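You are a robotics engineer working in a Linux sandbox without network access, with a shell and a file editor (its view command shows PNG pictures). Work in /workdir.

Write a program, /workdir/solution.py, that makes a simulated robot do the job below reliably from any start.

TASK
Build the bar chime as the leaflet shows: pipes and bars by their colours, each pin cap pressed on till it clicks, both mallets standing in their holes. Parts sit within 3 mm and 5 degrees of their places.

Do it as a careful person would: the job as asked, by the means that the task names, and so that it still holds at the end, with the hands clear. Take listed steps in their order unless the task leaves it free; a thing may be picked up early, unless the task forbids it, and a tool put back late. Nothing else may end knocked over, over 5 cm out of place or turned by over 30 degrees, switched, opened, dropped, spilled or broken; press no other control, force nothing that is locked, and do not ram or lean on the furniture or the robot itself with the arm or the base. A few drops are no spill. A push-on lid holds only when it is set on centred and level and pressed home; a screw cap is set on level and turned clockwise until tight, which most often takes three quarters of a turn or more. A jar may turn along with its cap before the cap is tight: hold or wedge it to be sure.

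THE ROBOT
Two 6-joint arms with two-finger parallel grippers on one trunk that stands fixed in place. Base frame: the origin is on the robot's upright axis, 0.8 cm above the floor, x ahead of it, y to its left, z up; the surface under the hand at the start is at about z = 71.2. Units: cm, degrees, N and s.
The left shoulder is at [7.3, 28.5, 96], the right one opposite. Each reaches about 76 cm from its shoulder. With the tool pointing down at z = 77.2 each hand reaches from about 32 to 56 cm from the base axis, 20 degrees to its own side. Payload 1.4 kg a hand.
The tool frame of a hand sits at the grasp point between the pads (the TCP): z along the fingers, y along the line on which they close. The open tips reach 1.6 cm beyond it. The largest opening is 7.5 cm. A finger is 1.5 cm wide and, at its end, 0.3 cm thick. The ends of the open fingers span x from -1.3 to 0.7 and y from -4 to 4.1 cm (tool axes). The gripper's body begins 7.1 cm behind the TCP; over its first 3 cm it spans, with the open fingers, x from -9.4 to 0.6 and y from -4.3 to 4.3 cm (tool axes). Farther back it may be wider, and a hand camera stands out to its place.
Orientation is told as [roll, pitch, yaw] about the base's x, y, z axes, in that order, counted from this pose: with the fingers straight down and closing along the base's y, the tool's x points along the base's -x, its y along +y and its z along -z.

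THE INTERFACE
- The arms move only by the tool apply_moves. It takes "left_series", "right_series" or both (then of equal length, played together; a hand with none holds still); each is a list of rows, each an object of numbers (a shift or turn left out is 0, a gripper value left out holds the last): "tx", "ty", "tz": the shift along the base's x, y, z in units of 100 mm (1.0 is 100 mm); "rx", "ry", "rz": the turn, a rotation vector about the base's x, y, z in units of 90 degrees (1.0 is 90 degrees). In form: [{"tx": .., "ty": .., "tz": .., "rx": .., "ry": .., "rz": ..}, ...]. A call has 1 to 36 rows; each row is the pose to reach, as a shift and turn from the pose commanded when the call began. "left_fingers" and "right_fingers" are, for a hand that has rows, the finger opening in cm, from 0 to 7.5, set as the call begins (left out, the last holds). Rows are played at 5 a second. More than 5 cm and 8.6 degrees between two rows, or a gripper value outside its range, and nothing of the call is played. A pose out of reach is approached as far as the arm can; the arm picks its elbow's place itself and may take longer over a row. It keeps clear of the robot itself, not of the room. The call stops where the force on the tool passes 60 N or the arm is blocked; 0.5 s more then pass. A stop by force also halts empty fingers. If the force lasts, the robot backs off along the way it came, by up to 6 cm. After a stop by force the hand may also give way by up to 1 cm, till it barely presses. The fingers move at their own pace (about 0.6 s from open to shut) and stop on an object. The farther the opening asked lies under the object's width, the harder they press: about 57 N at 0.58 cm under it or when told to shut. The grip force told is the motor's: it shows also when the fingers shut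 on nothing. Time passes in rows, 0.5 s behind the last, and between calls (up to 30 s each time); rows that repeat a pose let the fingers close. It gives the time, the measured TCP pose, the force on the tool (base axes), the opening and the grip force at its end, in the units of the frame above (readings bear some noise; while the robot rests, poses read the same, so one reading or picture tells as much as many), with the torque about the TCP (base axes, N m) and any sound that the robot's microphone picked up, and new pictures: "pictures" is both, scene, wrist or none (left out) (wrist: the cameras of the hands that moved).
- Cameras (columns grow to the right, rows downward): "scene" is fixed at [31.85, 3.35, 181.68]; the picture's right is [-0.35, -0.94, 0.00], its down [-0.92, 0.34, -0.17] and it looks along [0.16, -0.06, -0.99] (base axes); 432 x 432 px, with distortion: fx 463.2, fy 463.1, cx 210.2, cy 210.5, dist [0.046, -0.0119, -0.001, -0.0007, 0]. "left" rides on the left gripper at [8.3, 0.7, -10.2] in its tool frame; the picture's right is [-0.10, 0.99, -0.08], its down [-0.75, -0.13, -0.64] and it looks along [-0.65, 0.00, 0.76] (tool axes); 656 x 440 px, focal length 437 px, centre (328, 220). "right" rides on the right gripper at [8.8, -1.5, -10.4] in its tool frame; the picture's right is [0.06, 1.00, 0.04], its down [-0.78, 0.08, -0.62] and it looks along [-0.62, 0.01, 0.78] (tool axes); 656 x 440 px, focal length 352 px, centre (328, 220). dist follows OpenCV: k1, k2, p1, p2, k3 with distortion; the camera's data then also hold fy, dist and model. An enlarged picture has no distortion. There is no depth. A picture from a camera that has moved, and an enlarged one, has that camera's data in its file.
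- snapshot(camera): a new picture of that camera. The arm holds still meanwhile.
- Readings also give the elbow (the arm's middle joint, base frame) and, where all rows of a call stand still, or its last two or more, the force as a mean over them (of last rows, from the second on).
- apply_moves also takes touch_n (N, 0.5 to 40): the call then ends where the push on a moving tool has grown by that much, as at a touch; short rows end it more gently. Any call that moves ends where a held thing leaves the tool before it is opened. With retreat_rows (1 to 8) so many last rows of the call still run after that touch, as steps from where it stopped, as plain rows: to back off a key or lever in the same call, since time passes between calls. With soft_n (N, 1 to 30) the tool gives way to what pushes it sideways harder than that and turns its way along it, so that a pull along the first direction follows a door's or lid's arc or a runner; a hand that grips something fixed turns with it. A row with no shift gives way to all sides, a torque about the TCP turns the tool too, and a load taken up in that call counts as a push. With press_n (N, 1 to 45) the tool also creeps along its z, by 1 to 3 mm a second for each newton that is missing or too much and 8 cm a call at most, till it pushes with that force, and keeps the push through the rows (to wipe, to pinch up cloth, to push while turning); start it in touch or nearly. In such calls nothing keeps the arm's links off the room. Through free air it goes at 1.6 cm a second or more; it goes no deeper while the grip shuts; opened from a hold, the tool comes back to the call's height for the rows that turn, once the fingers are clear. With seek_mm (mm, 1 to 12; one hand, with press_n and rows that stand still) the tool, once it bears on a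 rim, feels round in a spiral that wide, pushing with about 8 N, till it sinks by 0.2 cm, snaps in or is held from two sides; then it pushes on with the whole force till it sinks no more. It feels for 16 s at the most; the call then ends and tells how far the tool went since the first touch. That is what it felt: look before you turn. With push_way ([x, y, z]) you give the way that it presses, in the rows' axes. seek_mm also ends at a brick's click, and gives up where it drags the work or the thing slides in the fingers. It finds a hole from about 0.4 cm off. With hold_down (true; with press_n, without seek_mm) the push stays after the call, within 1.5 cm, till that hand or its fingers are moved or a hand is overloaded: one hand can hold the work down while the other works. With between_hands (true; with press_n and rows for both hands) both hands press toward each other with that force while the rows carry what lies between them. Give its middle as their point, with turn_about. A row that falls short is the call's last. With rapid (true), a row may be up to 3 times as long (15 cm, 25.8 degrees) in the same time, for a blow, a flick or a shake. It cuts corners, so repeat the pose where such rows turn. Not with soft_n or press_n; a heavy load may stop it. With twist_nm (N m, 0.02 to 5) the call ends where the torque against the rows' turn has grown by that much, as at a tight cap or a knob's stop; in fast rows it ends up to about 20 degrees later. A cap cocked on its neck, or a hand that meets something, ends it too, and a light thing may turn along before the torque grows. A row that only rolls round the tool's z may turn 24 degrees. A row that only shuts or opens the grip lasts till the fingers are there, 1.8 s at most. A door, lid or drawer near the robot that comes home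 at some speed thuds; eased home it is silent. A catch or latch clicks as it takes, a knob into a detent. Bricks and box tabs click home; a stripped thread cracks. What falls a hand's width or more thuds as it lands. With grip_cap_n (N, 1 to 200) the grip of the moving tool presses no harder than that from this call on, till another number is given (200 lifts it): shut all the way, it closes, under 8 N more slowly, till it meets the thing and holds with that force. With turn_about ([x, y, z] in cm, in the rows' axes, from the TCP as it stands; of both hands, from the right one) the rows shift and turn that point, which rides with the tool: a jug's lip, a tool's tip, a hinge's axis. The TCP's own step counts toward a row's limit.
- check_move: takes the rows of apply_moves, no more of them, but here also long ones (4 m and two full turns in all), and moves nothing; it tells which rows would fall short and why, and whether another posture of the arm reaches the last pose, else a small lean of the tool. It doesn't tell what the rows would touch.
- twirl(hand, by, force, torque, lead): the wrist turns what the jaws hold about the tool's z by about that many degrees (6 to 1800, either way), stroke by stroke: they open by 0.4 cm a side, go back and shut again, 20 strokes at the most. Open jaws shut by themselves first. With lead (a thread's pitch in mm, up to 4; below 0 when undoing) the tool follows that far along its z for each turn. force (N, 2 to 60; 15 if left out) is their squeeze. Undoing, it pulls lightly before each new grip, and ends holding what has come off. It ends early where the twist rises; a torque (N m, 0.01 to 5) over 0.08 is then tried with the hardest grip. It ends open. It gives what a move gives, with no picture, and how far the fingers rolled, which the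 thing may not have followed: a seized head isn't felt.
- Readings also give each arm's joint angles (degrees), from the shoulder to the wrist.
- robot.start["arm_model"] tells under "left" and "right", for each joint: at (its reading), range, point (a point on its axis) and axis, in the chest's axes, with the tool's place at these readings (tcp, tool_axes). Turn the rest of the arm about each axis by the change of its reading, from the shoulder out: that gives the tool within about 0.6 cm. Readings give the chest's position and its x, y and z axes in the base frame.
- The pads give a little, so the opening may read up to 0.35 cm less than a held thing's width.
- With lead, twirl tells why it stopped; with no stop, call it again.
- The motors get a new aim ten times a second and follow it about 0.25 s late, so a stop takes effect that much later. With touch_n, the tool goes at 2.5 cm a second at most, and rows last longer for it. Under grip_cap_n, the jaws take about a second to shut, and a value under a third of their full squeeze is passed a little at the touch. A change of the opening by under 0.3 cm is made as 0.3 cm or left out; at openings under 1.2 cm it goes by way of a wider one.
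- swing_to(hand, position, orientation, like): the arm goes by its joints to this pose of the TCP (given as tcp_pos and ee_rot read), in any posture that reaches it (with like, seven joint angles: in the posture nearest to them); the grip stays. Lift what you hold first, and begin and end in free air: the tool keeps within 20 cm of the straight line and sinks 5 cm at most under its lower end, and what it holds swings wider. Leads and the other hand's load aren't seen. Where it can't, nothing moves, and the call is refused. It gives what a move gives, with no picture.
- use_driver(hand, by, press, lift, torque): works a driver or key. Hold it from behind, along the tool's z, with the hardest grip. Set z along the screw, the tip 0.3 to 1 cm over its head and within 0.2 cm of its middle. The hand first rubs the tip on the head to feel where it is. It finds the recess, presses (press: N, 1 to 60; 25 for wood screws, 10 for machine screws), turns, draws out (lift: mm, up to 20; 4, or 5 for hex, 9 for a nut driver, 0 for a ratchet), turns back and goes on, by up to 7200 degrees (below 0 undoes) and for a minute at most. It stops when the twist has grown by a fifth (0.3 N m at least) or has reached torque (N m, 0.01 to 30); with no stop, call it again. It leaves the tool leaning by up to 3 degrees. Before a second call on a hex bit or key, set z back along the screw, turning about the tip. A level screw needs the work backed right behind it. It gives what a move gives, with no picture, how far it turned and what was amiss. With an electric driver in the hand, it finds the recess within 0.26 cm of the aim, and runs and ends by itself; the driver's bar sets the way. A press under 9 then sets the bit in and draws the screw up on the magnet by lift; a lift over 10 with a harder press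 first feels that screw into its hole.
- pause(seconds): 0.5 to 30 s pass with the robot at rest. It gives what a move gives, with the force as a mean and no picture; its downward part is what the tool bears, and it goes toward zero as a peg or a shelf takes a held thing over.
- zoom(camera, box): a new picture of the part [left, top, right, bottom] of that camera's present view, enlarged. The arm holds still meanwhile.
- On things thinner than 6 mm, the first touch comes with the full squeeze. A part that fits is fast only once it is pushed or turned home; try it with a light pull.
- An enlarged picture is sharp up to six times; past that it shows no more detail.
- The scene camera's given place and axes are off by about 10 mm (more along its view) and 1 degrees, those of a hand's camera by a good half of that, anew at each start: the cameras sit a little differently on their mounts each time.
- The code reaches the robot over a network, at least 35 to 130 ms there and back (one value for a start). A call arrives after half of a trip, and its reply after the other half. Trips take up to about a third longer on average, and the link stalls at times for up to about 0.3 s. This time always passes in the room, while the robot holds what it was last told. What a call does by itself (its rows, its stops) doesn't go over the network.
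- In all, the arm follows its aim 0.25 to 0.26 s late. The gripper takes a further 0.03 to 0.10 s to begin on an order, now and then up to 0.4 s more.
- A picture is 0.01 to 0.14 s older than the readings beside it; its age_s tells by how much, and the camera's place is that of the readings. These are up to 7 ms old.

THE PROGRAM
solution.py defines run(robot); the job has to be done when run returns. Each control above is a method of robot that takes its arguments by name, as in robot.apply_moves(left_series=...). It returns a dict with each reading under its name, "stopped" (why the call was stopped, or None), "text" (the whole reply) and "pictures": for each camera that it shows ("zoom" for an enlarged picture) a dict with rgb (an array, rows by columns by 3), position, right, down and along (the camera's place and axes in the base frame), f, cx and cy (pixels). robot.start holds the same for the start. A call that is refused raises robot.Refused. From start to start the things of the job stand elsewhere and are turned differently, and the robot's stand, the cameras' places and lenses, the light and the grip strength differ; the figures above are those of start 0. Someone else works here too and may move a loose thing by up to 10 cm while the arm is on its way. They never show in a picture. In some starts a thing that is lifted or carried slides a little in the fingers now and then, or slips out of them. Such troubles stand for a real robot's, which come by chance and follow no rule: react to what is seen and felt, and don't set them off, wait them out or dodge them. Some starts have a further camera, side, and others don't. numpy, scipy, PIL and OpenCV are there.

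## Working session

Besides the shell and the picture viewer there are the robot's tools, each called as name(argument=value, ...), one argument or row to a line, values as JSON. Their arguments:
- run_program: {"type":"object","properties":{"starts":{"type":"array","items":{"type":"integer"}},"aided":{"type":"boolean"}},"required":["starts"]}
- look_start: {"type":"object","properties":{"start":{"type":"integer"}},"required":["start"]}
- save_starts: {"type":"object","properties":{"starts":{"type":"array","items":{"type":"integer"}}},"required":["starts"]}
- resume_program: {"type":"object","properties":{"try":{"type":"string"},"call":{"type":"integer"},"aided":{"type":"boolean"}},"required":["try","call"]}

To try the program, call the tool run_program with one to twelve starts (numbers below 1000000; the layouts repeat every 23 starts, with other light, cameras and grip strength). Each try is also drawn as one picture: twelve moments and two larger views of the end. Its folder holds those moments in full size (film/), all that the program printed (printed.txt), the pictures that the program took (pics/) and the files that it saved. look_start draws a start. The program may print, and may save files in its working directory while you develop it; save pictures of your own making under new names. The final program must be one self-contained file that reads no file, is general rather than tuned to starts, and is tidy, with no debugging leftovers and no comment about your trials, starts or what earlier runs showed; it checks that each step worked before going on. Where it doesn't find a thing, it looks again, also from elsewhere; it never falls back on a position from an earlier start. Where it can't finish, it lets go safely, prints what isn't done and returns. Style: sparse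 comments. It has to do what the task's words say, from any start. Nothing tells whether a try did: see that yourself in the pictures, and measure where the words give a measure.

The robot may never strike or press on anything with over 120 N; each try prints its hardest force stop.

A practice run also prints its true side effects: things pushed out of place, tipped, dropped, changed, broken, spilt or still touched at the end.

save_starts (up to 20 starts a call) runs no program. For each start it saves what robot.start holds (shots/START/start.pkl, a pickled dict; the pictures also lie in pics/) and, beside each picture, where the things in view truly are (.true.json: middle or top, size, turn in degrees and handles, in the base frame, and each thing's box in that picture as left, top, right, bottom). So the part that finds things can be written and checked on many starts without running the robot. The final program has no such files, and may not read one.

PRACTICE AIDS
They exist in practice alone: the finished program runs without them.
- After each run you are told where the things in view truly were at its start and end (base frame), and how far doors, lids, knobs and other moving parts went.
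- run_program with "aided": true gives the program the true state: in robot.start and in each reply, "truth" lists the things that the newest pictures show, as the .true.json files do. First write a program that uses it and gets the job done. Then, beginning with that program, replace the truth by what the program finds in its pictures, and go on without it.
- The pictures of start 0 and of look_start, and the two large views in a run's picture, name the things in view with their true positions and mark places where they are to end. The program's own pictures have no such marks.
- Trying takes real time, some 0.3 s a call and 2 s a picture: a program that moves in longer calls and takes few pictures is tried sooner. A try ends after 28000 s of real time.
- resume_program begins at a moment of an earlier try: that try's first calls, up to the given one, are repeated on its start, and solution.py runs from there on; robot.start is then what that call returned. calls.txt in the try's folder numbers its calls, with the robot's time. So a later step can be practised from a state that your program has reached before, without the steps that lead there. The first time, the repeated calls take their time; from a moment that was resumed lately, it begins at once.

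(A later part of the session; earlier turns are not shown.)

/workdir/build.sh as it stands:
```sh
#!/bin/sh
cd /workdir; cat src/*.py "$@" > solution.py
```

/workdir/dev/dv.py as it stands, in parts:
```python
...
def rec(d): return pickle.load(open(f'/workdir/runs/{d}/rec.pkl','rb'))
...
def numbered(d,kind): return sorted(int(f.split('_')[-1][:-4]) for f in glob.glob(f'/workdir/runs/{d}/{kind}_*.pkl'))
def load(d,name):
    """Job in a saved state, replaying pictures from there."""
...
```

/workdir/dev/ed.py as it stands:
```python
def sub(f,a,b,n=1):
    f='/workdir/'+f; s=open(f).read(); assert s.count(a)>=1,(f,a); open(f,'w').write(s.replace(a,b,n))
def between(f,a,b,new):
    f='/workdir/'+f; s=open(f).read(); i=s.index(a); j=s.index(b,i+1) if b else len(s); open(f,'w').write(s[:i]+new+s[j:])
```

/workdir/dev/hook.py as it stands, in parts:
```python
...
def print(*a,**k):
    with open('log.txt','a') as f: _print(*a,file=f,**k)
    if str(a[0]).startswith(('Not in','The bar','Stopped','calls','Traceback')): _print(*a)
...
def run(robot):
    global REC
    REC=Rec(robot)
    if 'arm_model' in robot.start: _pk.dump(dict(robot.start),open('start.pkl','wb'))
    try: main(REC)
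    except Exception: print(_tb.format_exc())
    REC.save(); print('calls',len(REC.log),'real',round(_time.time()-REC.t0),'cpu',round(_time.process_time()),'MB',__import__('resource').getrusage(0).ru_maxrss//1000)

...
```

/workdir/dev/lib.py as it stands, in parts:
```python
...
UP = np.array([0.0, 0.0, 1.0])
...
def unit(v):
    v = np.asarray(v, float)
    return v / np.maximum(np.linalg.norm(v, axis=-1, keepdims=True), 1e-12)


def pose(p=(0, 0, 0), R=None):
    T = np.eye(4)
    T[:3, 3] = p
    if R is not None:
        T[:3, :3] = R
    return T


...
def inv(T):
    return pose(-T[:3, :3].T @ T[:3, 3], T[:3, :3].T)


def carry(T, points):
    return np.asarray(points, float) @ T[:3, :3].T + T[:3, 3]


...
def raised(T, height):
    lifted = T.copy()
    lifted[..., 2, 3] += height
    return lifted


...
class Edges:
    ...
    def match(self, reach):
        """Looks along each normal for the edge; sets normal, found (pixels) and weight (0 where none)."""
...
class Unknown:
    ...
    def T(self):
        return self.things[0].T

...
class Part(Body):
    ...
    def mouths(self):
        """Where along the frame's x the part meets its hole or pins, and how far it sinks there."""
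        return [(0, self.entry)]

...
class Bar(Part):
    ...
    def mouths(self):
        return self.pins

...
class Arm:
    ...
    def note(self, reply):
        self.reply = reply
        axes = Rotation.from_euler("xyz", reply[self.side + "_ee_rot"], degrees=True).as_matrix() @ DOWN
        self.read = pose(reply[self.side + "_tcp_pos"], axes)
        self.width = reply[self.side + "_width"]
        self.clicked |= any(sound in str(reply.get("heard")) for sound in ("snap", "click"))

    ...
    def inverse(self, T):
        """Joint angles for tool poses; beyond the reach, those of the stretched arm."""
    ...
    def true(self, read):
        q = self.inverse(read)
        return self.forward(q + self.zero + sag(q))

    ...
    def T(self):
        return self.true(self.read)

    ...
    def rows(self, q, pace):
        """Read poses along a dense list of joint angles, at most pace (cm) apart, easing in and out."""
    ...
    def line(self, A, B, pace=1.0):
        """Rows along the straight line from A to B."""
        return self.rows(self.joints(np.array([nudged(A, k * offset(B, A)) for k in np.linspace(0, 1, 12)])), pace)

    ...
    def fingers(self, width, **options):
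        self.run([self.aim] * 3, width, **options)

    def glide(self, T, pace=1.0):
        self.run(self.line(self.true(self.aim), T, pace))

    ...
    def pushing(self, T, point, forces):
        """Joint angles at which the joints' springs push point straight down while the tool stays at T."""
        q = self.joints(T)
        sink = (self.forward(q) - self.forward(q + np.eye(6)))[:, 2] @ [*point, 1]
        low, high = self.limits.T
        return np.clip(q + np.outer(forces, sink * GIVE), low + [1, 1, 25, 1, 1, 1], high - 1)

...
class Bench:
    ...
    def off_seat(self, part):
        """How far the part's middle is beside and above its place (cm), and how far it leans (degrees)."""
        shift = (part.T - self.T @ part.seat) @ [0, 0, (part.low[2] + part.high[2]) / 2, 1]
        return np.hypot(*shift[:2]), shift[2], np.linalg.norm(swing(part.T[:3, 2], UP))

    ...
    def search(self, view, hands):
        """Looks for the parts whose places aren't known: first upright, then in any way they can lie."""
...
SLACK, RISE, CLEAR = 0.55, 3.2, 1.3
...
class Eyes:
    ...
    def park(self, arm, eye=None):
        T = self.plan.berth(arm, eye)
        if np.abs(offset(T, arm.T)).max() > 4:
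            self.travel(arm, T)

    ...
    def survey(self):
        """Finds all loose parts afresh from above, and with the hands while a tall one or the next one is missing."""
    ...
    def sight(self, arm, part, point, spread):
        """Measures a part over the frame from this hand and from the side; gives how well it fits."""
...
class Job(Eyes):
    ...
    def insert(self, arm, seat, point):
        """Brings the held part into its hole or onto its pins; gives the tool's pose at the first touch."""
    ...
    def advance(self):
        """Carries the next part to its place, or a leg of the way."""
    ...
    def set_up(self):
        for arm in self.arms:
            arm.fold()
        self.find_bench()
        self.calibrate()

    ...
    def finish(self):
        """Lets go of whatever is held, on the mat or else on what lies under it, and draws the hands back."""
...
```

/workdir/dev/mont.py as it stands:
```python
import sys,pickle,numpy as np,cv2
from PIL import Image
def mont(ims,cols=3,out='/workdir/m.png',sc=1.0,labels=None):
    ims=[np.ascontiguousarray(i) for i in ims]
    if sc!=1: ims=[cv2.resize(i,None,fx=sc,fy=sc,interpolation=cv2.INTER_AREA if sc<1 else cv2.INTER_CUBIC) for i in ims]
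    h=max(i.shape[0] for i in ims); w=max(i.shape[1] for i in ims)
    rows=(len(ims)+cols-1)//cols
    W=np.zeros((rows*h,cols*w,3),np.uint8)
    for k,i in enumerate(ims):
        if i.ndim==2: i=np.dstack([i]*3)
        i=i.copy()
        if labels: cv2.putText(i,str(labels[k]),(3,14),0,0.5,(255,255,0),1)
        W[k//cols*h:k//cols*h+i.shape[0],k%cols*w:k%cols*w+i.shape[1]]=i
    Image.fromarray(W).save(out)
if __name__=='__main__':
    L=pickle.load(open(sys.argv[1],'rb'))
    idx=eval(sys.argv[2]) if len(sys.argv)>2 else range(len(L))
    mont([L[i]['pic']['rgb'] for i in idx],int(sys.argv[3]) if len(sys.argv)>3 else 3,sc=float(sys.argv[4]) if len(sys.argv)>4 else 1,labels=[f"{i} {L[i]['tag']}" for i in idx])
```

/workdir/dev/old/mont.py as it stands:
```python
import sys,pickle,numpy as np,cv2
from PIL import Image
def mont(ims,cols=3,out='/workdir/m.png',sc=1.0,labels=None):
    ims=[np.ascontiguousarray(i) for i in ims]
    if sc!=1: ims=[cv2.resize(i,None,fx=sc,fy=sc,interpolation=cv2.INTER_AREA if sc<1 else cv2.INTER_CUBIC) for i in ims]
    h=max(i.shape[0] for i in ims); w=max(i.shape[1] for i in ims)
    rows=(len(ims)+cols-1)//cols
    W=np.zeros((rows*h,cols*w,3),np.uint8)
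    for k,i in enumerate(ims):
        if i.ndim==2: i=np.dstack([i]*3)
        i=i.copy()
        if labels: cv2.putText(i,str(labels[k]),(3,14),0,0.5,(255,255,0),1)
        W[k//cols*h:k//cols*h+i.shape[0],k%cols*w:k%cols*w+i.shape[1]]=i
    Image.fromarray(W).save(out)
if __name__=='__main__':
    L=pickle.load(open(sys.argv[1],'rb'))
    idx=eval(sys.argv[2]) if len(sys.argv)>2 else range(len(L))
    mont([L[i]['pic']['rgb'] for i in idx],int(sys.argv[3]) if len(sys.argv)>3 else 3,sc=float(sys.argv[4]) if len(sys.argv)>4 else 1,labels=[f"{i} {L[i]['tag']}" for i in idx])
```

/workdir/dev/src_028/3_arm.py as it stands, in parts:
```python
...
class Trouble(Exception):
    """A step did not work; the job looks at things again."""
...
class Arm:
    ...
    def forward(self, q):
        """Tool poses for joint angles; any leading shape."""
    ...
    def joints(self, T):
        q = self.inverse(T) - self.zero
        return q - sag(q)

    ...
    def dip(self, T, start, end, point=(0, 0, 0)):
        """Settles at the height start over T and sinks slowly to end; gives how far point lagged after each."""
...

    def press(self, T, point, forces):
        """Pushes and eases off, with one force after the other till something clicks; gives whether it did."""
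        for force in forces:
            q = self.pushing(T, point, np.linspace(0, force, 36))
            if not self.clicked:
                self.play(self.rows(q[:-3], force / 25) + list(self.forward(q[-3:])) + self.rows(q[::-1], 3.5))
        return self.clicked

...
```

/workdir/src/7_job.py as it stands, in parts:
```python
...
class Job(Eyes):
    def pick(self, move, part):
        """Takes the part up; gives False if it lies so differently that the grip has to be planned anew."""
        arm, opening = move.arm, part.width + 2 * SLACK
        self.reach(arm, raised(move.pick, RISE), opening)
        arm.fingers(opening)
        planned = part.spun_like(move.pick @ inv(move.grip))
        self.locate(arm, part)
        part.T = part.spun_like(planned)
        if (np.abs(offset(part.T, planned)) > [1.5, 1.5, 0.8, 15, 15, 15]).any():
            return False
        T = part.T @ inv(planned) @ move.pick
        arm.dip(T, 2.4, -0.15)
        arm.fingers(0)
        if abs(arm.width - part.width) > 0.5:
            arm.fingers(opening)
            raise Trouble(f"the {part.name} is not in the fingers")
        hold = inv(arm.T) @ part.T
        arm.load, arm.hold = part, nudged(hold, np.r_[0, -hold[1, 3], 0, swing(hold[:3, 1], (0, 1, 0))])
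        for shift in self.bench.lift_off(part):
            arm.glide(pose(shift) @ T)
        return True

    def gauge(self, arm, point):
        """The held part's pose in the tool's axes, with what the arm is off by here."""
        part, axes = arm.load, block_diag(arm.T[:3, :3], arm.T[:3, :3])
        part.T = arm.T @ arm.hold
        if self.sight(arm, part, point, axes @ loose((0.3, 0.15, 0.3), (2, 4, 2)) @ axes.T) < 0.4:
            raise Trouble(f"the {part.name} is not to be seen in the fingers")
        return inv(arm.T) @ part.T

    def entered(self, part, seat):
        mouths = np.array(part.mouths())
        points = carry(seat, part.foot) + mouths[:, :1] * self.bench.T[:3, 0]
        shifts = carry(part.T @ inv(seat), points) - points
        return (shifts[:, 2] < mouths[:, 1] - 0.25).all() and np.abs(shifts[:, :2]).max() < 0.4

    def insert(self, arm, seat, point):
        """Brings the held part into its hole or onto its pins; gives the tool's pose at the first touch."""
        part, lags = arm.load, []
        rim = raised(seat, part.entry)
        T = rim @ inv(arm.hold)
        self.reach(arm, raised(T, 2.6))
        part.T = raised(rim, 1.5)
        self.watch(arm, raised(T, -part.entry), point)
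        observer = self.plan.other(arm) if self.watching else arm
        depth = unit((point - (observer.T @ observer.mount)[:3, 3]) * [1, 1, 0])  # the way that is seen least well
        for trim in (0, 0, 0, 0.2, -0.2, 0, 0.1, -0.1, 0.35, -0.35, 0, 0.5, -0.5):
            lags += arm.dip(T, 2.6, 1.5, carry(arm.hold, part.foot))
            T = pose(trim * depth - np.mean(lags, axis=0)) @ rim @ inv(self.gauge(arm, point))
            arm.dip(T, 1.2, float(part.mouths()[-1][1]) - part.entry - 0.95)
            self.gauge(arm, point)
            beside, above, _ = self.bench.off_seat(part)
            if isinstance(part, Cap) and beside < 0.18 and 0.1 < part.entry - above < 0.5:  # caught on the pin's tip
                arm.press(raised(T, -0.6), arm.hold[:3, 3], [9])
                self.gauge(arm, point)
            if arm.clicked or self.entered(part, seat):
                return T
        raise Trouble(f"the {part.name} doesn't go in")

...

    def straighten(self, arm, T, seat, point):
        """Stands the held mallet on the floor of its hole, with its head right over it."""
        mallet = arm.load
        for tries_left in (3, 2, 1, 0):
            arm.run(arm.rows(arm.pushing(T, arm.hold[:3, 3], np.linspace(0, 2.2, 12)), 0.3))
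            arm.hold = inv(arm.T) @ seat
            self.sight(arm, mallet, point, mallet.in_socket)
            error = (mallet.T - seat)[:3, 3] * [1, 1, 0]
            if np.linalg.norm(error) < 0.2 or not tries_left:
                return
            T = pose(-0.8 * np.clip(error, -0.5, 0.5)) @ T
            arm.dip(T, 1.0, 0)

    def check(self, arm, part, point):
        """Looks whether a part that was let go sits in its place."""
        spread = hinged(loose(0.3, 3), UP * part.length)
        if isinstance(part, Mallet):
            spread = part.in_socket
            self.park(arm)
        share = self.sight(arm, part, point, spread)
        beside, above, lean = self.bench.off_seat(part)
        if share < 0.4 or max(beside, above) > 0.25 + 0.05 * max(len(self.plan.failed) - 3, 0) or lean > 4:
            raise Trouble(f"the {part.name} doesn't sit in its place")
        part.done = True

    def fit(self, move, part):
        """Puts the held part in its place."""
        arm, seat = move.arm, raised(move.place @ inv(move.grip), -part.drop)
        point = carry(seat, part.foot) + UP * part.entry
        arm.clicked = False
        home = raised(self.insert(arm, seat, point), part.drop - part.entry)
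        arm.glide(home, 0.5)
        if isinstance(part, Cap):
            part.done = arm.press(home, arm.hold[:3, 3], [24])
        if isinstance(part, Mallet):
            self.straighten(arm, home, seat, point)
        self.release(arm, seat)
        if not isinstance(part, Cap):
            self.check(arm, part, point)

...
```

```bash
cd /workdir/dev && cat > w9.py <<'E'
from dv import *
for D in sorted(glob.glob('/workdir/runs/'+sys.argv[1]+'*')):
    d=D.split('/')[-1]; txt=open(D+'/log.txt').read()
    i=re.search(r'^\d+ mallet',txt,re.M)
    if not i: continue
    S=re.findall(r'sight (\d+).*lean \[(.*?)\] dhold (.*?) lag',txt[i.start():])
    for a,b in zip(S,S[1:]):
        if b[2]!='': continue
        n=int(a[0]); J,St=load(d,f'si_{n-3}'); arm=J.arms[St['arm']]; T0=arm.T; out=[]
        aim=(arm.true(arm.aim)-T0)[:3,3]@T0[:3,:3]
        for k in range(n+1,int(b[0])-3):
            r=rec(d)[k][2]
            if 'left_tcp_pos' in r: arm.note(r); out.append(((arm.T-T0)@[0,0,.5,1])[:3]@T0[:3,:3])
        l0,l1=(np.r_[[float(x) for x in s[1].split()],0] for s in (a,b)); y=unit(T0[:3,1]*[1,1,0]); f=np.cross(y,UP)
        print(d[4:],n,arm.side[0],'tilt %.0f'%np.degrees(np.arccos(-T0[2,2])),'q5 %.0f'%arm.inverse(T0)[4],'aim',aim,*out,'lean(f,y)',np.r_[l0@f,l0@y].round(1),np.r_[l1@f,l1@y].round(1),'frame',(l1@J.bench.T[:3,:3])[:2].round(1))
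E
python w9.py 028
```

```text
start23 739 l tilt 71 q5 101 aim [ 2.12  0.11 -0.25] [ 0.95  0.07 -0.19] [-1.55  0.05 -1.14] lean(f,y) [-0.4 -0. ] [-1.2  1.2] frame [-0.9  1.4]
start23 784 l tilt 28 q5 86 aim [ 0.8  -0.12  0.48] [ 0.44 -0.11  0.25] [-1.01 -0.14 -2.6 ] lean(f,y) [-0.1  0.2] [-1.2 -1.9] frame [-2.  -1.1]
start23 909 l tilt 50 q5 98 aim [1.68 0.2  0.31] [1.26 0.17 0.06] [-0.81  0.26 -1.61] lean(f,y) [0.6 0.2] [1.4 1. ] frame [1.6 0.6]
start23 954 l tilt 90 q5 103 aim [ 2.18  0.03 -0.6 ] [ 1.45  0.06 -0.4 ] [-1.32  0.06 -0.45] lean(f,y) [0.2 0.2] [-0.1 -0.2] frame [-0.1 -0.2]
start23 984 r tilt 50 q5 85 aim [1.64 0.08 0.34] [ 0.38  0.01 -0.06] [-2.04  0.01 -1.96] lean(f,y) [0.5 0.1] [ 3.1 -1.4] frame [ 3.4 -0.5]
start23 1028 r tilt 61 q5 83 aim [ 2.36 -0.01  0.14] [ 1.04  0.02 -0.01] [-1.24  0.02 -1.3 ] lean(f,y) [0. 0.] [-3.   1.3] frame [-3.3  0.5]
start23 1072 l tilt 71 q5 90 aim [2.62 0.03 0.02] [ 0.69 -0.   -0.09] [-1.66 -0.09 -1.  ] lean(f,y) [ 0.5 -0. ] [-0.1  0.2] frame [0.  0.2]
start25 617 l tilt 61 q5 96 aim [2.3 0.1 0.2] [ 1.61 -0.01  0.18] [-0.61 -0.12 -1.12] lean(f,y) [0.2 0. ] [0.6 0.8] frame [0.6 0.8]
start25 647 r tilt 51 q5 88 aim [1.89 0.1  0.43] [1.01 0.08 0.1 ] [-1.03  0.14 -1.57] lean(f,y) [-0.1  0.3] [-0.8  0.7] frame [-1.   0.2]
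start27 671 l tilt 60 q5 97 aim [2.03 0.2  0.14] [ 0.72  0.06 -0.13] [-1.74 -0.04 -1.6 ] lean(f,y) [0.3 0. ] [ 1.2 -1.1] frame [ 0.9 -1.4]
start27 711 l tilt 28 q5 92 aim [0.83 0.22 0.59] [0.49 0.11 0.22] [-0.78 -0.1  -2.41] lean(f,y) [0.3 0.1] [ 0.2 -0.2] frame [ 0.1 -0.2]
start27 741 r tilt 49 q5 87 aim [1.6  0.13 0.16] [1.36 0.1  0.1 ] [-1.03  0.08 -2.  ] lean(f,y) [0.5 0.1] [-0.2 -1.2] frame [ 0.1 -1.3]
start28 745 l tilt 72 q5 77 aim [ 2.13 -0.11 -0.16] [ 0.61 -0.04 -0.11] [-1.9  -0.09 -0.95] lean(f,y) [0.4 0. ] [-0.2  0.2] frame [-0.1  0.2]
start28 825 r tilt 50 q5 87 aim [1.57 0.14 0.36] [ 0.68  0.04 -0.02] [-1.81 -0.07 -2.09] lean(f,y) [0.1 0.3] [-1.   0.9] frame [-1.2  0.6]
start30 626 l tilt 39 q5 86 aim [ 1.09 -0.11  0.2 ] [ 0.43 -0.   -0.08] [-1.27  0.03 -2.23] lean(f,y) [ 0.2 -0. ] [0.3 0.2] frame [0.3 0.2]
start30 667 l tilt 50 q5 86 aim [ 1.6  -0.16  0.33] [ 0.84 -0.    0.12] [-1.34 -0.01 -1.61] lean(f,y) [ 0.3 -0.1] [ 1.9 -2.6] frame [ 0.3 -3.2]
start30 712 l tilt 39 q5 88 aim [ 1.33 -0.12  0.32] [1.1  0.01 0.14] [-0.72  0.   -2.23] lean(f,y) [ 0.8 -0.2] [ 2.1 -2.4] frame [ 0.6 -3.1]
start30 767 l tilt 61 q5 86 aim [ 2.05 -0.21  0.22] [ 1.19 -0.05  0.07] [-1.14 -0.02 -1.2 ] lean(f,y) [ 0.3 -0.1] [ 0.3 -0.8] frame [-0.1 -0.8]
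start32 543 l tilt 51 q5 84 aim [ 1.84 -0.17  0.21] [ 0.55 -0.   -0.07] [-1.58 -0.1  -1.86] lean(f,y) [ 0.2 -0.1] [-1.  -0.6] frame [-1.2 -0.3]
start32 573 r tilt 50 q5 84 aim [1.6  0.09 0.34] [0.58 0.19 0.05] [-1.75  0.08 -1.96] lean(f,y) [ 0.2 -0.2] [1.6 2.3] frame [0.3 2.8]
start32 614 l tilt 51 q5 95 aim [1.96 0.08 0.46] [ 0.31  0.01 -0.04] [-1.76  0.02 -1.83] lean(f,y) [ 0.2 -0.5] [-0.3  0.3] frame [-0.1  0.4]
```

```bash
cd /workdir && cat > dev/m8.py <<'E'
def main(robot):
    J=Job(robot); J.set_up(); B=J.bench; J.survey()
    cur=[None]; B.next_part=lambda:cur[0]
    V=[0]; L=[]
    def meas(arm,m,seat,point,tag):
        load=arm.load; arm.load=None; m.T=seat if load else m.T; h=arm.hold; J.sight(arm,m,point,m.in_socket); arm.load=load; arm.hold=h
        y=unit(arm.T[:3,1]*[1,1,0]) if tag!='end' else L[0]; f=np.cross(y,UP)
        if tag=='seat': L[:]=[y]
        l=np.degrees(m.T[:3,2]); ft=carry(m.T,m.foot)-point; L.append(f'{tag}({l@f:.1f},{l@y:.1f}|{ft@f*100:.0f},{ft@y*100:.0f})')
    def fit(move,part):
        arm, seat = move.arm, move.place @ inv(move.grip); point = carry(seat, part.foot) + UP * part.entry
        T = raised(J.insert(arm, seat, point), - part.entry); arm.glide(T,.5); v=V[0]
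        f=np.cross(unit(arm.T[:3,1]*[1,1,0]),UP); p=arm.hold[:3,3]
        def to(d,F=2.2): arm.run(arm.rows(np.linspace(arm.inverse(arm.aim),arm.pushing(pose(d*f)@T,p,F)[0],12),.3))
        to(0); meas(arm,part,seat,point,'seat')
        if v==1: to(0,0); meas(arm,part,seat,point,'eased')
        if v in(1,2,3): arm.run([arm.aim]*6,0,grip_cap_n=4); meas(arm,part,seat,point,'light')
        if v==2: to(-1.1); meas(arm,part,seat,point,'back'); to(.5); meas(arm,part,seat,point,'fwd')
        arm.load=None; arm.fingers(part.width+2*SLACK,**({} if v==1 else dict(grip_cap_n=200))); meas(arm,part,seat,point,'open')
        arm.fingers(part.width+2*SLACK,grip_cap_n=200); arm.glide(raised(arm.T,RISE)); J.park(arm); meas(arm,part,seat,point,'end')
        print('RES',v,arm.side[0],round(np.degrees(np.arccos(-T[2,2]))),*L[1:])
    J.fit=fit
    for k,m in enumerate(sorted(B.mallets,key=lambda m:-m.T[1,3])):
        cur[0]=m; m.seat=B.holes[k]
        for V[0] in ((0,1,2,3),(2,3,1,0))[k]:
            J.plan.failed=[]
            try: J.advance()
            except Trouble as t: print('RES trouble',t); J.finish(); return
    J.finish()
E
./build.sh dev/hook.py dev/m8.py
```

```text
(no output)
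```

run_program(
  starts=[23,32,27],
)

```text
start 23: the program ran to its end; ended at 678 s after 463 calls; force stops 0; side effects: none; picture: runs/029_start23/film.png
truly, at the start (base frame, cm): red collared pipe middle [51.0, -21.6, 76.2], turned 129.0 degrees; red tone bar middle [36.2, 27.7, 73.9], turned -77.0 degrees; orange collared pipe middle [44.9, -17.2, 75.8], turned 15.0 degrees; orange tone bar middle [33.6, 38.5, 73.9], turned -77.0 degrees; yellow collared pipe middle [52.0, -26.5, 75.4], turned -105.0 degrees; yellow tone bar middle [37.5, 22.3, 73.9], turned -77.0 degrees; green collared pipe middle [44.3, -24.9, 74.9], turned 45.0 degrees; green tone bar middle [34.9, 33.1, 73.9], turned -77.0 degrees; blue collared pipe middle [57.3, -32.7, 74.7], turned -78.0 degrees; blue tone bar middle [41.0, 1.9, 73.9], turned -164.0 degrees; purple collared pipe middle [48.1, -32.6, 74.3], turned 22.0 degrees; purple tone bar middle [36.0, 1.3, 73.9], turned -167.0 degrees; chime mallet middle [59.6, -17.4, 81.2], turned -77.0 degrees; chime mallet middle [61.6, -26.0, 81.2], turned -77.0 degrees; pin cap middle [33.4, -15.8, 71.9], turned 47.0 degrees; pin cap middle [41.0, -18.4, 73.2], turned -14.0 degrees
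truly, at the end (base frame, cm): red collared pipe middle [51.0, -21.6, 76.2], turned 129.0 degrees; red tone bar middle [36.2, 27.7, 73.9], turned -77.0 degrees; orange collared pipe middle [44.9, -17.2, 75.8], turned 15.0 degrees; orange tone bar middle [33.6, 38.5, 73.9], turned -77.0 degrees; yellow collared pipe middle [52.0, -26.5, 75.4], turned -105.0 degrees; yellow tone bar middle [37.5, 22.3, 73.9], turned -77.0 degrees; green collared pipe middle [44.3, -24.9, 74.9], turned 45.0 degrees; green tone bar middle [34.9, 33.1, 73.9], turned -77.0 degrees; blue collared pipe middle [57.3, -32.7, 74.7], turned -78.0 degrees; blue tone bar middle [41.0, 1.9, 73.9], turned -164.0 degrees; purple collared pipe middle [48.1, -32.6, 74.3], turned 22.0 degrees; purple tone bar middle [36.0, 1.3, 73.9], turned -167.0 degrees; chime mallet middle [56.7, 20.2, 86.1], turned -18.0 degrees; chime mallet middle [63.3, -6.2, 86.1], turned -60.0 degrees; pin cap middle [33.4, -15.8, 71.9], turned 47.0 degrees; pin cap middle [41.0, -18.4, 73.2], turned -14.0 degrees
calls 464 real 841 cpu 74 MB 330

start 32: the program ran to its end; ended at 329 s after 206 calls; force stops 0; side effects: none; picture: runs/029_start32/film.png
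truly, at the start (base frame, cm): red collared pipe middle [51.3, -17.0, 76.1], turned -140.0 degrees; red tone bar middle [36.9, 38.0, 73.8], turned -82.0 degrees; orange collared pipe middle [52.4, -10.7, 75.7], turned -14.0 degrees; orange tone bar middle [35.4, 48.8, 73.8], turned -82.0 degrees; yellow collared pipe middle [51.4, -21.7, 75.3], turned -78.0 degrees; yellow tone bar middle [37.7, 32.6, 73.8], turned -82.0 degrees; green collared pipe middle [43.8, -20.4, 74.8], turned -82.0 degrees; green tone bar middle [36.2, 43.4, 73.8], turned -82.0 degrees; blue collared pipe middle [39.0, -13.2, 74.6], turned -94.0 degrees; blue tone bar middle [40.0, 12.8, 73.8], turned -172.0 degrees; purple collared pipe middle [37.6, -3.2, 74.2], turned -119.0 degrees; purple tone bar middle [34.4, 12.0, 73.8], turned 8.0 degrees; chime mallet middle [55.9, -8.5, 81.0], turned -82.0 degrees; chime mallet middle [57.2, -17.3, 81.0], turned -82.0 degrees; pin cap middle [27.3, 1.4, 71.8], turned 144.0 degrees; pin cap middle [35.5, -5.8, 73.1], turned -104.0 degrees
truly, at the end (base frame, cm): red collared pipe middle [51.3, -17.0, 76.1], turned -140.0 degrees; red tone bar middle [36.9, 38.0, 73.8], turned -82.0 degrees; orange collared pipe middle [52.4, -10.7, 75.7], turned -14.0 degrees; orange tone bar middle [35.4, 48.8, 73.8], turned -82.0 degrees; yellow collared pipe middle [51.4, -21.7, 75.3], turned -78.0 degrees; yellow tone bar middle [37.7, 32.6, 73.8], turned -82.0 degrees; green collared pipe middle [43.8, -20.4, 74.8], turned -82.0 degrees; green tone bar middle [36.2, 43.4, 73.8], turned -82.0 degrees; blue collared pipe middle [39.0, -13.2, 74.6], turned -94.0 degrees; blue tone bar middle [40.0, 12.8, 73.8], turned -172.0 degrees; purple collared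 pipe middle [37.6, -3.2, 74.2], turned -119.0 degrees; purple tone bar middle [34.4, 12.0, 73.8], turned 8.0 degrees; chime mallet middle [52.0, 30.4, 73.7], turned 91.0 degrees; chime mallet middle [57.1, -17.3, 81.0], turned -82.0 degrees; pin cap middle [27.3, 1.4, 71.8], turned 144.0 degrees; pin cap middle [35.5, -5.8, 73.1], turned -104.0 degrees
calls 207 real 380 cpu 37 MB 275

start 27: the program ran to its end; ended at 579 s after 388 calls; force stops 0; side effects: none; picture: runs/029_start27/film.png
truly, at the start (base frame, cm): red collared pipe middle [45.9, -22.7, 76.5], turned 28.0 degrees; red tone bar middle [35.1, 30.1, 74.2], turned -75.0 degrees; orange collared pipe middle [45.3, -15.1, 76.1], turned -167.0 degrees; orange tone bar middle [32.3, 40.6, 74.2], turned -75.0 degrees; yellow collared pipe middle [54.0, -18.3, 75.7], turned 143.0 degrees; yellow tone bar middle [36.5, 24.8, 74.2], turned -75.0 degrees; green collared pipe middle [49.8, -15.8, 75.2], turned -9.0 degrees; green tone bar middle [33.7, 35.3, 74.2], turned -75.0 degrees; blue collared pipe middle [55.8, -29.8, 75.0], turned 51.0 degrees; blue tone bar middle [34.7, 4.7, 74.2], turned -159.0 degrees; purple collared pipe middle [50.2, -26.5, 74.6], turned 167.0 degrees; purple tone bar middle [41.3, 4.6, 74.2], turned 13.0 degrees; chime mallet middle [59.4, -13.8, 81.3], turned -75.0 degrees; chime mallet middle [61.6, -22.1, 81.4], turned -75.0 degrees; pin cap middle [29.8, -10.1, 72.2], turned 108.0 degrees; pin cap middle [36.1, -18.7, 72.2], turned -139.0 degrees
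truly, at the end (base frame, cm): red collared pipe middle [45.9, -22.7, 76.5], turned 28.0 degrees; red tone bar middle [35.1, 30.1, 74.2], turned -75.0 degrees; orange collared pipe middle [45.3, -15.1, 76.1], turned -167.0 degrees; orange tone bar middle [32.3, 40.6, 74.2], turned -75.0 degrees; yellow collared pipe middle [54.0, -18.3, 75.7], turned 143.0 degrees; yellow tone bar middle [36.5, 24.8, 74.2], turned -75.0 degrees; green collared pipe middle [49.8, -15.8, 75.2], turned -9.0 degrees; green tone bar middle [33.7, 35.3, 74.2], turned -75.0 degrees; blue collared pipe middle [55.8, -29.8, 75.0], turned 51.0 degrees; blue tone bar middle [34.7, 4.7, 74.2], turned -159.0 degrees; purple collared pipe middle [50.2, -26.5, 74.6], turned 167.0 degrees; purple tone bar middle [41.3, 4.6, 74.2], turned 13.0 degrees; chime mallet middle [55.5, 23.1, 86.2], turned -16.0 degrees; chime mallet middle [62.5, -2.2, 86.2], turned -60.0 degrees; pin cap middle [29.8, -10.1, 72.2], turned 108.0 degrees; pin cap middle [36.1, -18.7, 72.2], turned -139.0 degrees
calls 389 real 702 cpu 70 MB 251
```

```bash
cd /workdir && grep -h '^RES\|Error' runs/029*/log.txt | sort -s -k2,2 | sed 's/-0\.0/0/g; s/^RES //'
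```

```text
0 l 72 seat(-0.2,-0.2|4,-1) open(-2.9,-1.7|10,5) end(-3.1,-1.4|10,5)
0 r 51 seat(0.6,-0.2|1,1) open(2.6,-3.8|-5,11) end(2.2,-1.4|-3,3)
0 l 60 seat(0.0,-0.5|4,-2) open(0.7,-1.7|2,1) end(0.6,-1.9|4,4)
0 r 50 seat(0.4,0.3|-1,-4) open(4.0,2.2|-8,-8) end(3.9,2.3|-7,-9)
1 l 29 seat(0.2,0.0|-9,5) eased(0.3,0.1|6,5) light(0.5,0.1|3,3) open(4.4,-1.1|-6,4) end(4.5,-1.3|-10,6)
1 r 60 seat(0.2,0.0|3,1) eased(0.1,0|3,1) light(0.1,0.0|5,1) open(-0.7,-1.7|12,-16) end(-4.3,-1.5|17,-16)
1 l 29 seat(0.3,0|-5,5) eased(0.3,0.0|4,1) light(0.3,0.0|6,-0) open(0.6,2.1|3,-1) end(-0.7,-0.6|3,1)
1 r 60 seat(0.1,0.4|-1,0) eased(-0.2,0.4|9,1) light(-0.2,0.4|9,1) open(0.1,-0.2|10,1) end(-0.1,0.1|12,-3)
2 l 39 seat(0.0,-0.2|-3,2) light(-0.1,-0.2|-3,3) back(-2.0,-0.1|4,4) fwd(0.3,-0.6|5,3) open(0.3,-2.8|5,9) end(-2.7,-1.1|8,10)
2 r 50 seat(0.3,0.1|-3,-1) light(0.3,0.1|-3,-1) back(-2.8,0.4|8,-1) fwd(0.9,0.0|4,1) open(2.4,1.4|-1,-3) end(2.2,1.6|0,-4)
2 l 29 seat(0.2,0.1|4,-3) light(0.2,0.0|5,-4) back(-1.7,0.3|3,-3) fwd(0.6,-0.1|3,-2) open(2.1,0.8|-1,-4) end(2.0,0.8|-1,-3)
2 r 50 seat(0.6,0.3|-5,-2) light(0.6,0.3|-4,-3) back(-2.8,0.5|7,-2) fwd(0.7,0.4|6,-3) open(-1.0,0.4|6,-5) end(-1.0,0.5|8,-8)
3 l 29 seat(0.1,0.3|-6,4) light(0.1,0.4|-6,4) open(0.0,0|-7,6) end(-0.1,-0.2|-6,5)
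3 r 61 seat(0.2,0.1|-3,-1) light(0.2,0.1|-3,-1) open(0.8,2.5|-15,21) end(0.9,2.1|-14,14)
3 l 29 seat(0.2,-0.1|-5,2) light(0.2,-0.2|-5,2) open(-0.7,1.1|-3,1) end(-0.7,1.0|-4,1)
3 r 50 seat(0.2,0.3|-3,-1) light(0.2,0.4|-4,-2) open(3.8,1.1|-8,-2) end(3.7,1.1|-6,-3)
trouble the mallet doesn't go in
```

```bash
cd /workdir
cat > dev/k1.py <<'E'
from dv import *
d=sys.argv[1]; a,b=int(sys.argv[2]),int(sys.argv[3]); last=None; arr=lambda s:np.array([float(x) for x in s.split()])
for l in open(f'/workdir/runs/{d}/log.txt'):
    m=re.match(r'(\d+) ',l)
    if m and a<=int(m[1])<b: print(l.strip())
    if l.startswith('   dip'): last=l
    m=re.match(r'   sight (\d+).*?\[(.*?)\] foot \[(.*?)\] lean \[(.*?)\].*lag \[(.*?)\]',l)
    if m and a<=int(m[1])<b and last:
        if '(2.6' in last: print(m[1],'hover',arr(m[3]),'lag',arr(m[5])[:2],end=' ')
        else: print('-> foot',arr(m[3]),'lag',arr(m[5]),'cmd',(arr(m[3])-arr(m[5]))[:2],'lean',m[4])
        last=None
E
cd dev; python k1.py 029_start32 0 400; python k1.py 028_start23 60 215
```

```text
60 mallet left (50, 0, 0.5)  78.5
74 hover [ 0.08 -0.03  1.89] lag [-0.11  0.04] -> foot [ 0.13 -0.04 -0.02] lag [ 0.31 -0.03  0.94] cmd [-0.18 -0.01] lean  0.3 -0.2
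84 hover [-0.23  0.13  1.65] lag [-0.02  0.03] -> foot [ 0.72 -0.2   0.05] lag [ 0.63 -0.01  1.  ] cmd [ 0.09 -0.19] lean -1.2  0.1
94 hover [ 0.15 -0.17  1.72] lag [ 0.04 -0.06] -> foot [ 0.74 -0.18  0.05] lag [ 0.73 -0.04  1.01] cmd [ 0.01 -0.14] lean -1.3  0.2
104 hover [0.04 0.12 1.74] lag [0.04 0.1 ] -> foot [0.82 0.05 0.04] lag [0.71 0.07 1.01] cmd [ 0.11 -0.02] lean -1.2  0.2
114 hover [0.07 0.16 1.68] lag [-0.08  0.03] -> foot [ 0.61 -0.26  0.05] lag [0.67 0.   1.08] cmd [-0.06 -0.26] lean -1.2 -0.1
124 hover [-0.18 -0.15  1.6 ] lag [-0.11  0.12] -> foot [ 0.12  0.04 -0.03] lag [0.32 0.06 0.97] cmd [-0.2  -0.02] lean  0.3 -0.3
134 hover [-0.29 -0.16  1.63] lag [-0.03 -0.01] -> foot [0.79 0.17 0.05] lag [0.71 0.06 1.04] cmd [0.08 0.11] lean -1.4 -0.2
144 hover [0.04 0.26 1.74] lag [-0.07  0.07] -> foot [ 0.83 -0.28  0.05] lag [ 0.76 -0.03  1.06] cmd [ 0.07 -0.25] lean -1.4  0.2
154 hover [-0.01 -0.13  1.68] lag [-0.    0.08] -> foot [1.02 0.2  0.05] lag [ 0.82 -0.01  1.08] cmd [0.2  0.21] lean -1.4  0. 
164 hover [0.23 0.39 1.64] lag [0.07 0.09] -> foot [ 0.65 -0.49  0.05] lag [0.74 0.02 1.07] cmd [-0.09 -0.51] lean -1.2  0.2
174 hover [-0.04 -0.39  1.69] lag [0.09 0.11] -> foot [ 0.15 -0.02 -0.02] lag [ 0.42 -0.05  0.97] cmd [-0.27  0.03] lean  0.3 -0.2
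184 hover [-0.26  0.15  1.72] lag [0.05 0.05] -> foot [1.04 0.36 0.04] lag [0.78 0.03 1.07] cmd [0.26 0.33] lean -1.2  0.2
194 hover [0.36 0.26 1.71] lag [ 0.07 -0.11] -> foot [ 0.49 -0.44  0.04] lag [0.71 0.02 1.06] cmd [-0.22 -0.46] lean -1.3 -0.2
62 red pipe right (52, 0, 0.8)  82.5
75 hover [0.03 0.1  1.76] lag [-0.11  0.03] -> foot [ 0.04  0.19 -0.04] lag [ 0.08 -0.    0.91] cmd [-0.04  0.19] lean 0. 0.
83 hover [0.07 0.07 1.82] lag [ 0.02 -0.04] -> foot [ 0.02  0.09 -0.19] lag [-0.1   0.11  0.85] cmd [ 0.12 -0.02] lean  0.1 -0.1
91 hover [-0.01 -0.06  1.55] lag [-0.08 -0.12] -> foot [ 0.03  0.12 -0.14] lag [-0.    0.05  0.78] cmd [0.03 0.07] lean -0.1 -0.1
99 hover [-0.04  0.03  1.73] lag [-0.02 -0.16] -> foot [0.64 0.29 0.02] lag [0.33 0.43 1.  ] cmd [ 0.31 -0.14] lean -0.9 -0.9
107 hover [ 0.09 -0.22  1.48] lag [-0.23 -0.07] -> foot [0.19 0.63 0.02] lag [0.21 0.4  0.89] cmd [-0.02  0.23] lean -0.7 -0.8
115 hover [-0.21  0.29  1.76] lag [-0.13  0.06] -> foot [ 0.13  0.1  -0.1 ] lag [-0.02  0.09  0.84] cmd [0.15 0.01] lean -0.  -0.1
123 hover [-0.01 -0.1   1.4 ] lag [-0.13 -0.14] -> foot [ 0.03  0.09 -0.17] lag [-0.1   0.03  0.69] cmd [0.13 0.06] lean 0.1 0.1
131 hover [-0.13  0.04  1.59] lag [-0.19 -0.08] -> foot [ 0.07  0.05 -0.18] lag [-0.02  0.03  0.72] cmd [0.09 0.02] lean 0.  0.1
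139 hover [-0.11  0.14  1.76] lag [-0.15 -0.  ] -> foot [0.69 0.1  0.01] lag [0.27 0.23 0.88] cmd [ 0.42 -0.13] lean -0.5 -0.6
147 hover [ 0.29 -0.35  1.51] lag [-0.15 -0.14] -> foot [0.02 0.68 0.02] lag [0.24 0.38 0.87] cmd [-0.22  0.3 ] lean -0.5 -0.5
155 hover [-0.22  0.3   1.69] lag [-0.12  0.08] -> foot [0.26 0.54 0.01] lag [0.27 0.37 0.8 ] cmd [-0.01  0.17] lean -0.7 -0.7
163 hover [-0.07  0.29  2.05] lag [-0.04  0.09] -> foot [0.76 0.07 0.01] lag [0.29 0.27 0.9 ] cmd [ 0.47 -0.2 ] lean -0.6 -0.5
171 hover [ 0.52 -0.4   1.43] lag [ 0.02 -0.16] -> foot [0.16 0.65 0.02] lag [0.39 0.37 0.97] cmd [-0.23  0.28] lean -0.9 -0.7
196 red pipe left (18, 0, 0.8)  340.2
209 hover [-0.05 -0.08  1.76] lag [-0.1  -0.03] -> foot [ 0.04  0.05 -0.79] lag [0.03 0.04 0.29] cmd [0.01 0.01] lean -0.1 -0.3
```

```bash
cd /workdir
cat > dev/k2.py <<'E'
from dv import *
arr=lambda s:np.array([float(x) for x in s.split()]); R=[]
for D in sorted(sum([glob.glob(f'/workdir/runs/{r}*') for r in sys.argv[1:]],[])):
    last=None; kind=None; sis=numbered(D.split('/')[-1],'si')
    for l in open(D+'/log.txt'):
        m=re.match(r'(\d+) (.*) (left|right) \((-?\d+)',l)
        if m: kind=m[2].split()[-1]; tilt=int(m[4])
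        if l.startswith('   dip'): last=l
        m=re.match(r'   sight (\d+).*?\[(.*?)\] foot \[(.*?)\] lean \[(.*?)\] dhold \[.*lag \[(.*?)\]',l)
        if m and last and '(1.2' in last and int(m[1])<1100:
            S=pickle.load(open(f'{D}/si_{max(k for k in sis if k<int(m[1]))}.pkl','rb')); T=S['reads'][S['arm']][0]; f=unit((T[:3,2]*24+T[:3,0]*4.4)*[1,1,0]+.05*(T[:3,3]-(6,30-60*S['arm'],0))*[1,1,0])
            ft,lag=arr(m[3]),arr(m[5]); c=ft-lag; R.append((kind,tilt,c@f,c@np.cross(UP,f),0 if ft[2]<-.25 else 1 if np.hypot(*ft[:2])<.22 else 2,lag@f,lag[2]))
        if m: last=None
ims=[];lab=[]
for k,lo,hi in (('pipe',-90,35),('pipe',35,200),('mallet',-90,200),('cap',-90,200)):
    im=np.full((360,360,3),255,np.uint8); Q=[r for r in R if r[0]==k and lo<=r[1]<hi]
    for g in range(20,360,40): cv2.line(im,(g,0),(g,359),(0,0,0) if g==180 else (225,)*3); cv2.line(im,(0,g),(359,g),(0,0,0) if g==180 else (225,)*3)
    for r in Q: cv2.circle(im,(int(180-400*r[3]),int(180-400*r[2])),3,((0,170,0),(0,80,255),(255,0,0))[r[4]],-1)
    ims.append(im); print(k,lo,hi,np.bincount([r[4] for r in Q],minlength=3),'slide',np.median([r[5] for r in Q if r[4]==2] or [0]).round(2))
mont(ims,4)
E
cd dev; python k2.py 023 025 028 029
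```

```text
pipe -90 35 [42  0  2] slide 0.29
pipe 35 200 [61 26 12] slide 0.44
mallet -90 200 [52  7 41] slide 0.62
cap -90 200 [73 23 40] slide 0.97
```

View /workdir/m.png

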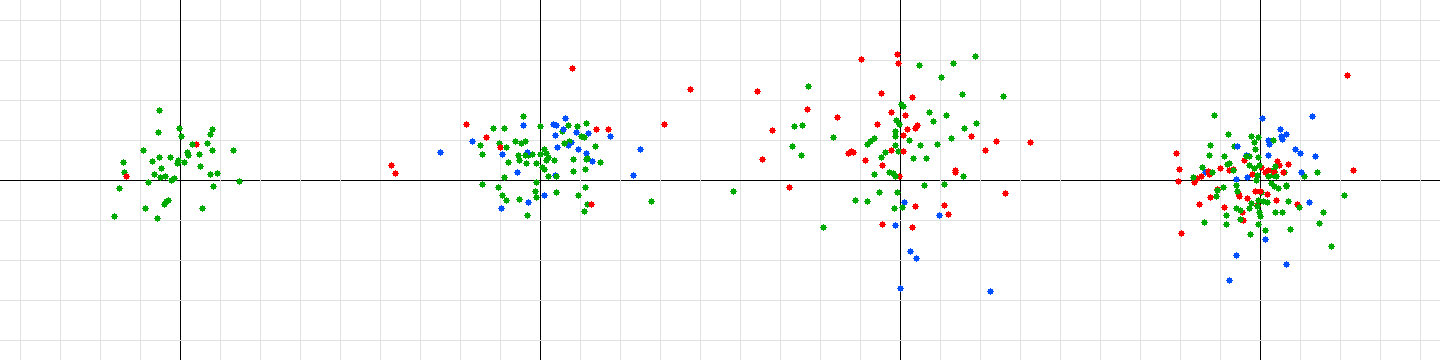

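```bash
cd /workdir/dev && python - <<'E'
from ed import *
sub('src/3_arm.py','''    def press(self, T, point, forces):''','''    def skid(self, T, point):
        """How far point skids sideways for each cm that the tool is sent below what it rests on."""
        shift = (self.forward(self.pushing(T, point, 1)[0]) - self.forward(self.joints(T))) @ [*point, 1]
        return np.clip(shift[:3] / shift[2], -1, 1) * [1, 1, 0]

    def press(self, T, point, forces):''')
f='src/7_job.py'
between(f,'        for trim in (0, 0, 0, 0.2','        raise Trouble(f"the {part.name} doesn\'t go in")','''        skid, end = arm.skid(T, carry(arm.hold, part.foot)), float(part.mouths()[-1][1]) - part.entry - 0.95
        for trim in (0, 0, 0, 0.15, -0.15, 0, 0.3, -0.3, 0.45, -0.45):
            lags += arm.dip(T, 2.6, 1.5, carry(arm.hold, part.foot))
            T = pose(trim * depth - 0.2 * skid - np.mean(lags, axis=0)) @ rim @ inv(self.gauge(arm, point))
            arm.dip(T, 1.2, end)
            self.gauge(arm, point)
            if not self.entered(part, seat) and np.hypot(*(carry(part.T, part.foot) - point)[:2]) < 0.3:
                arm.glide(pose(-skid) @ raised(T, end - 0.4), 0.3)  # frees a part wedged against the far side
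                self.gauge(arm, point)
            if arm.clicked or self.entered(part, seat):
                return T
''')
between(f,'    def straighten(','    def check(','''    def stand_up(self, arm, T, seat, point):
        """Lets a mallet go so that it stays nearly upright in its loose hole.

        The lightly held head levers the foot to one side and is then tipped just past upright towards that side.
        """
        mallet, head, axes = arm.load, arm.hold[:3, 3], self.bench.T[:3, :3]
        side = axes @ (np.sign(T[:3, 2] @ axes) * [1, 1, 0])
        T, tip = raised(T, -0.3), 0.23 * side
        arm.press(T, head, [2.2])
        for tries_left in range(5, -1, -1):
            arm.fingers(0, grip_cap_n=2)
            arm.glide(pose(-1.1 * side) @ T, 0.4)
            arm.glide(pose(tip) @ T, 0.3)
            arm.fingers(mallet.width + 2 * SLACK)
            arm.load, mallet.T = None, seat
            self.sight(arm, mallet, point, mallet.in_socket)
            if self.bench.off_seat(mallet)[0] < 0.24 or not tries_left:
                return
            lean = (mallet.T - seat)[:3, 3] * [1, 1, 0]
            tip = tip - axes @ np.clip((lean - 0.23 * side) @ axes / 2, -0.12, 0.12)
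            arm.glide(pose(lean) @ T, 0.4)

''')
sub(f,'self.straighten(arm','self.stand_up(arm')
sub(f,'''        arm.fingers(0)
        if abs(arm.width''','''        arm.fingers(0, grip_cap_n=200)
        if abs(arm.width''')
E
cat > m8.py <<'E'
def main(robot):
    J=Job(robot); J.set_up(); B=J.bench; J.survey()
    cur=[None]; B.next_part=lambda:cur[0]
    def stand_up(arm,T,seat,point):
        mallet, head, axes = arm.load, arm.hold[:3, 3], B.T[:3, :3]
        sg=np.sign(T[:3, 2] @ axes) * [1, 1, 0]; side = axes @ sg; A=lambda v:((v@axes)*sg*100)[:2].round().astype(int)
        rh=carry(inv(arm.T),mallet.T[:3,3])
        T=pose((seat[:3,3]-carry(T,rh))*[1,1,0])@T
        T, tip = raised(T, -0.3), 0.23 * side
        arm.press(T, head, [2.2]); arm.load=None
        def meas():
            mallet.T=seat; J.sight(arm,mallet,point,mallet.in_socket); return (mallet.T-seat)[:3,3]*[1,1,0],carry(mallet.T,mallet.foot)-point
        rd=lambda:A(carry(arm.T,rh)-seat[:3,3])
        print('RES',arm.side,round(np.degrees(np.arccos(-T[2,2]))),'y',A(T[:3,1]))
        for k in range(6):
            arm.fingers(0, grip_cap_n=2); w=arm.width-mallet.width
            arm.glide(pose(-1.1 * side) @ T, 0.4); r0=rd()
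            arm.glide(pose(tip) @ T, 0.3); r1=rd(); h,f=meas()
            arm.fingers(mallet.width + 2 * SLACK); r2=rd(); lean,f2=meas()
            print('RES w%.2f'%w,'back',r0,'cmd',A(tip),'read',r1,'head',A(h),'foot',A(f),'z%.0f'%(100*(f[2]+mallet.entry)),'| move',r2-r1,'head',A(lean),'mid %.2f'%B.off_seat(mallet)[0])
            tip = tip - axes @ np.clip((lean - 0.23 * side) @ axes / 2, -0.12, 0.12)
            if k<5: arm.glide(pose(lean) @ T, 0.4)
        arm.load=mallet
    J.stand_up=stand_up
    for k,m in enumerate(sorted(B.mallets,key=lambda m:-m.T[1,3])):
        cur[0]=m; m.seat=B.holes[k]; J.plan.failed=[]
        try: J.advance()
        except Trouble as t: print('RES trouble',t); J.finish()
    J.finish()
E
cd ..; ./build.sh dev/hook.py dev/m8.py
```

```text
(no output)
```

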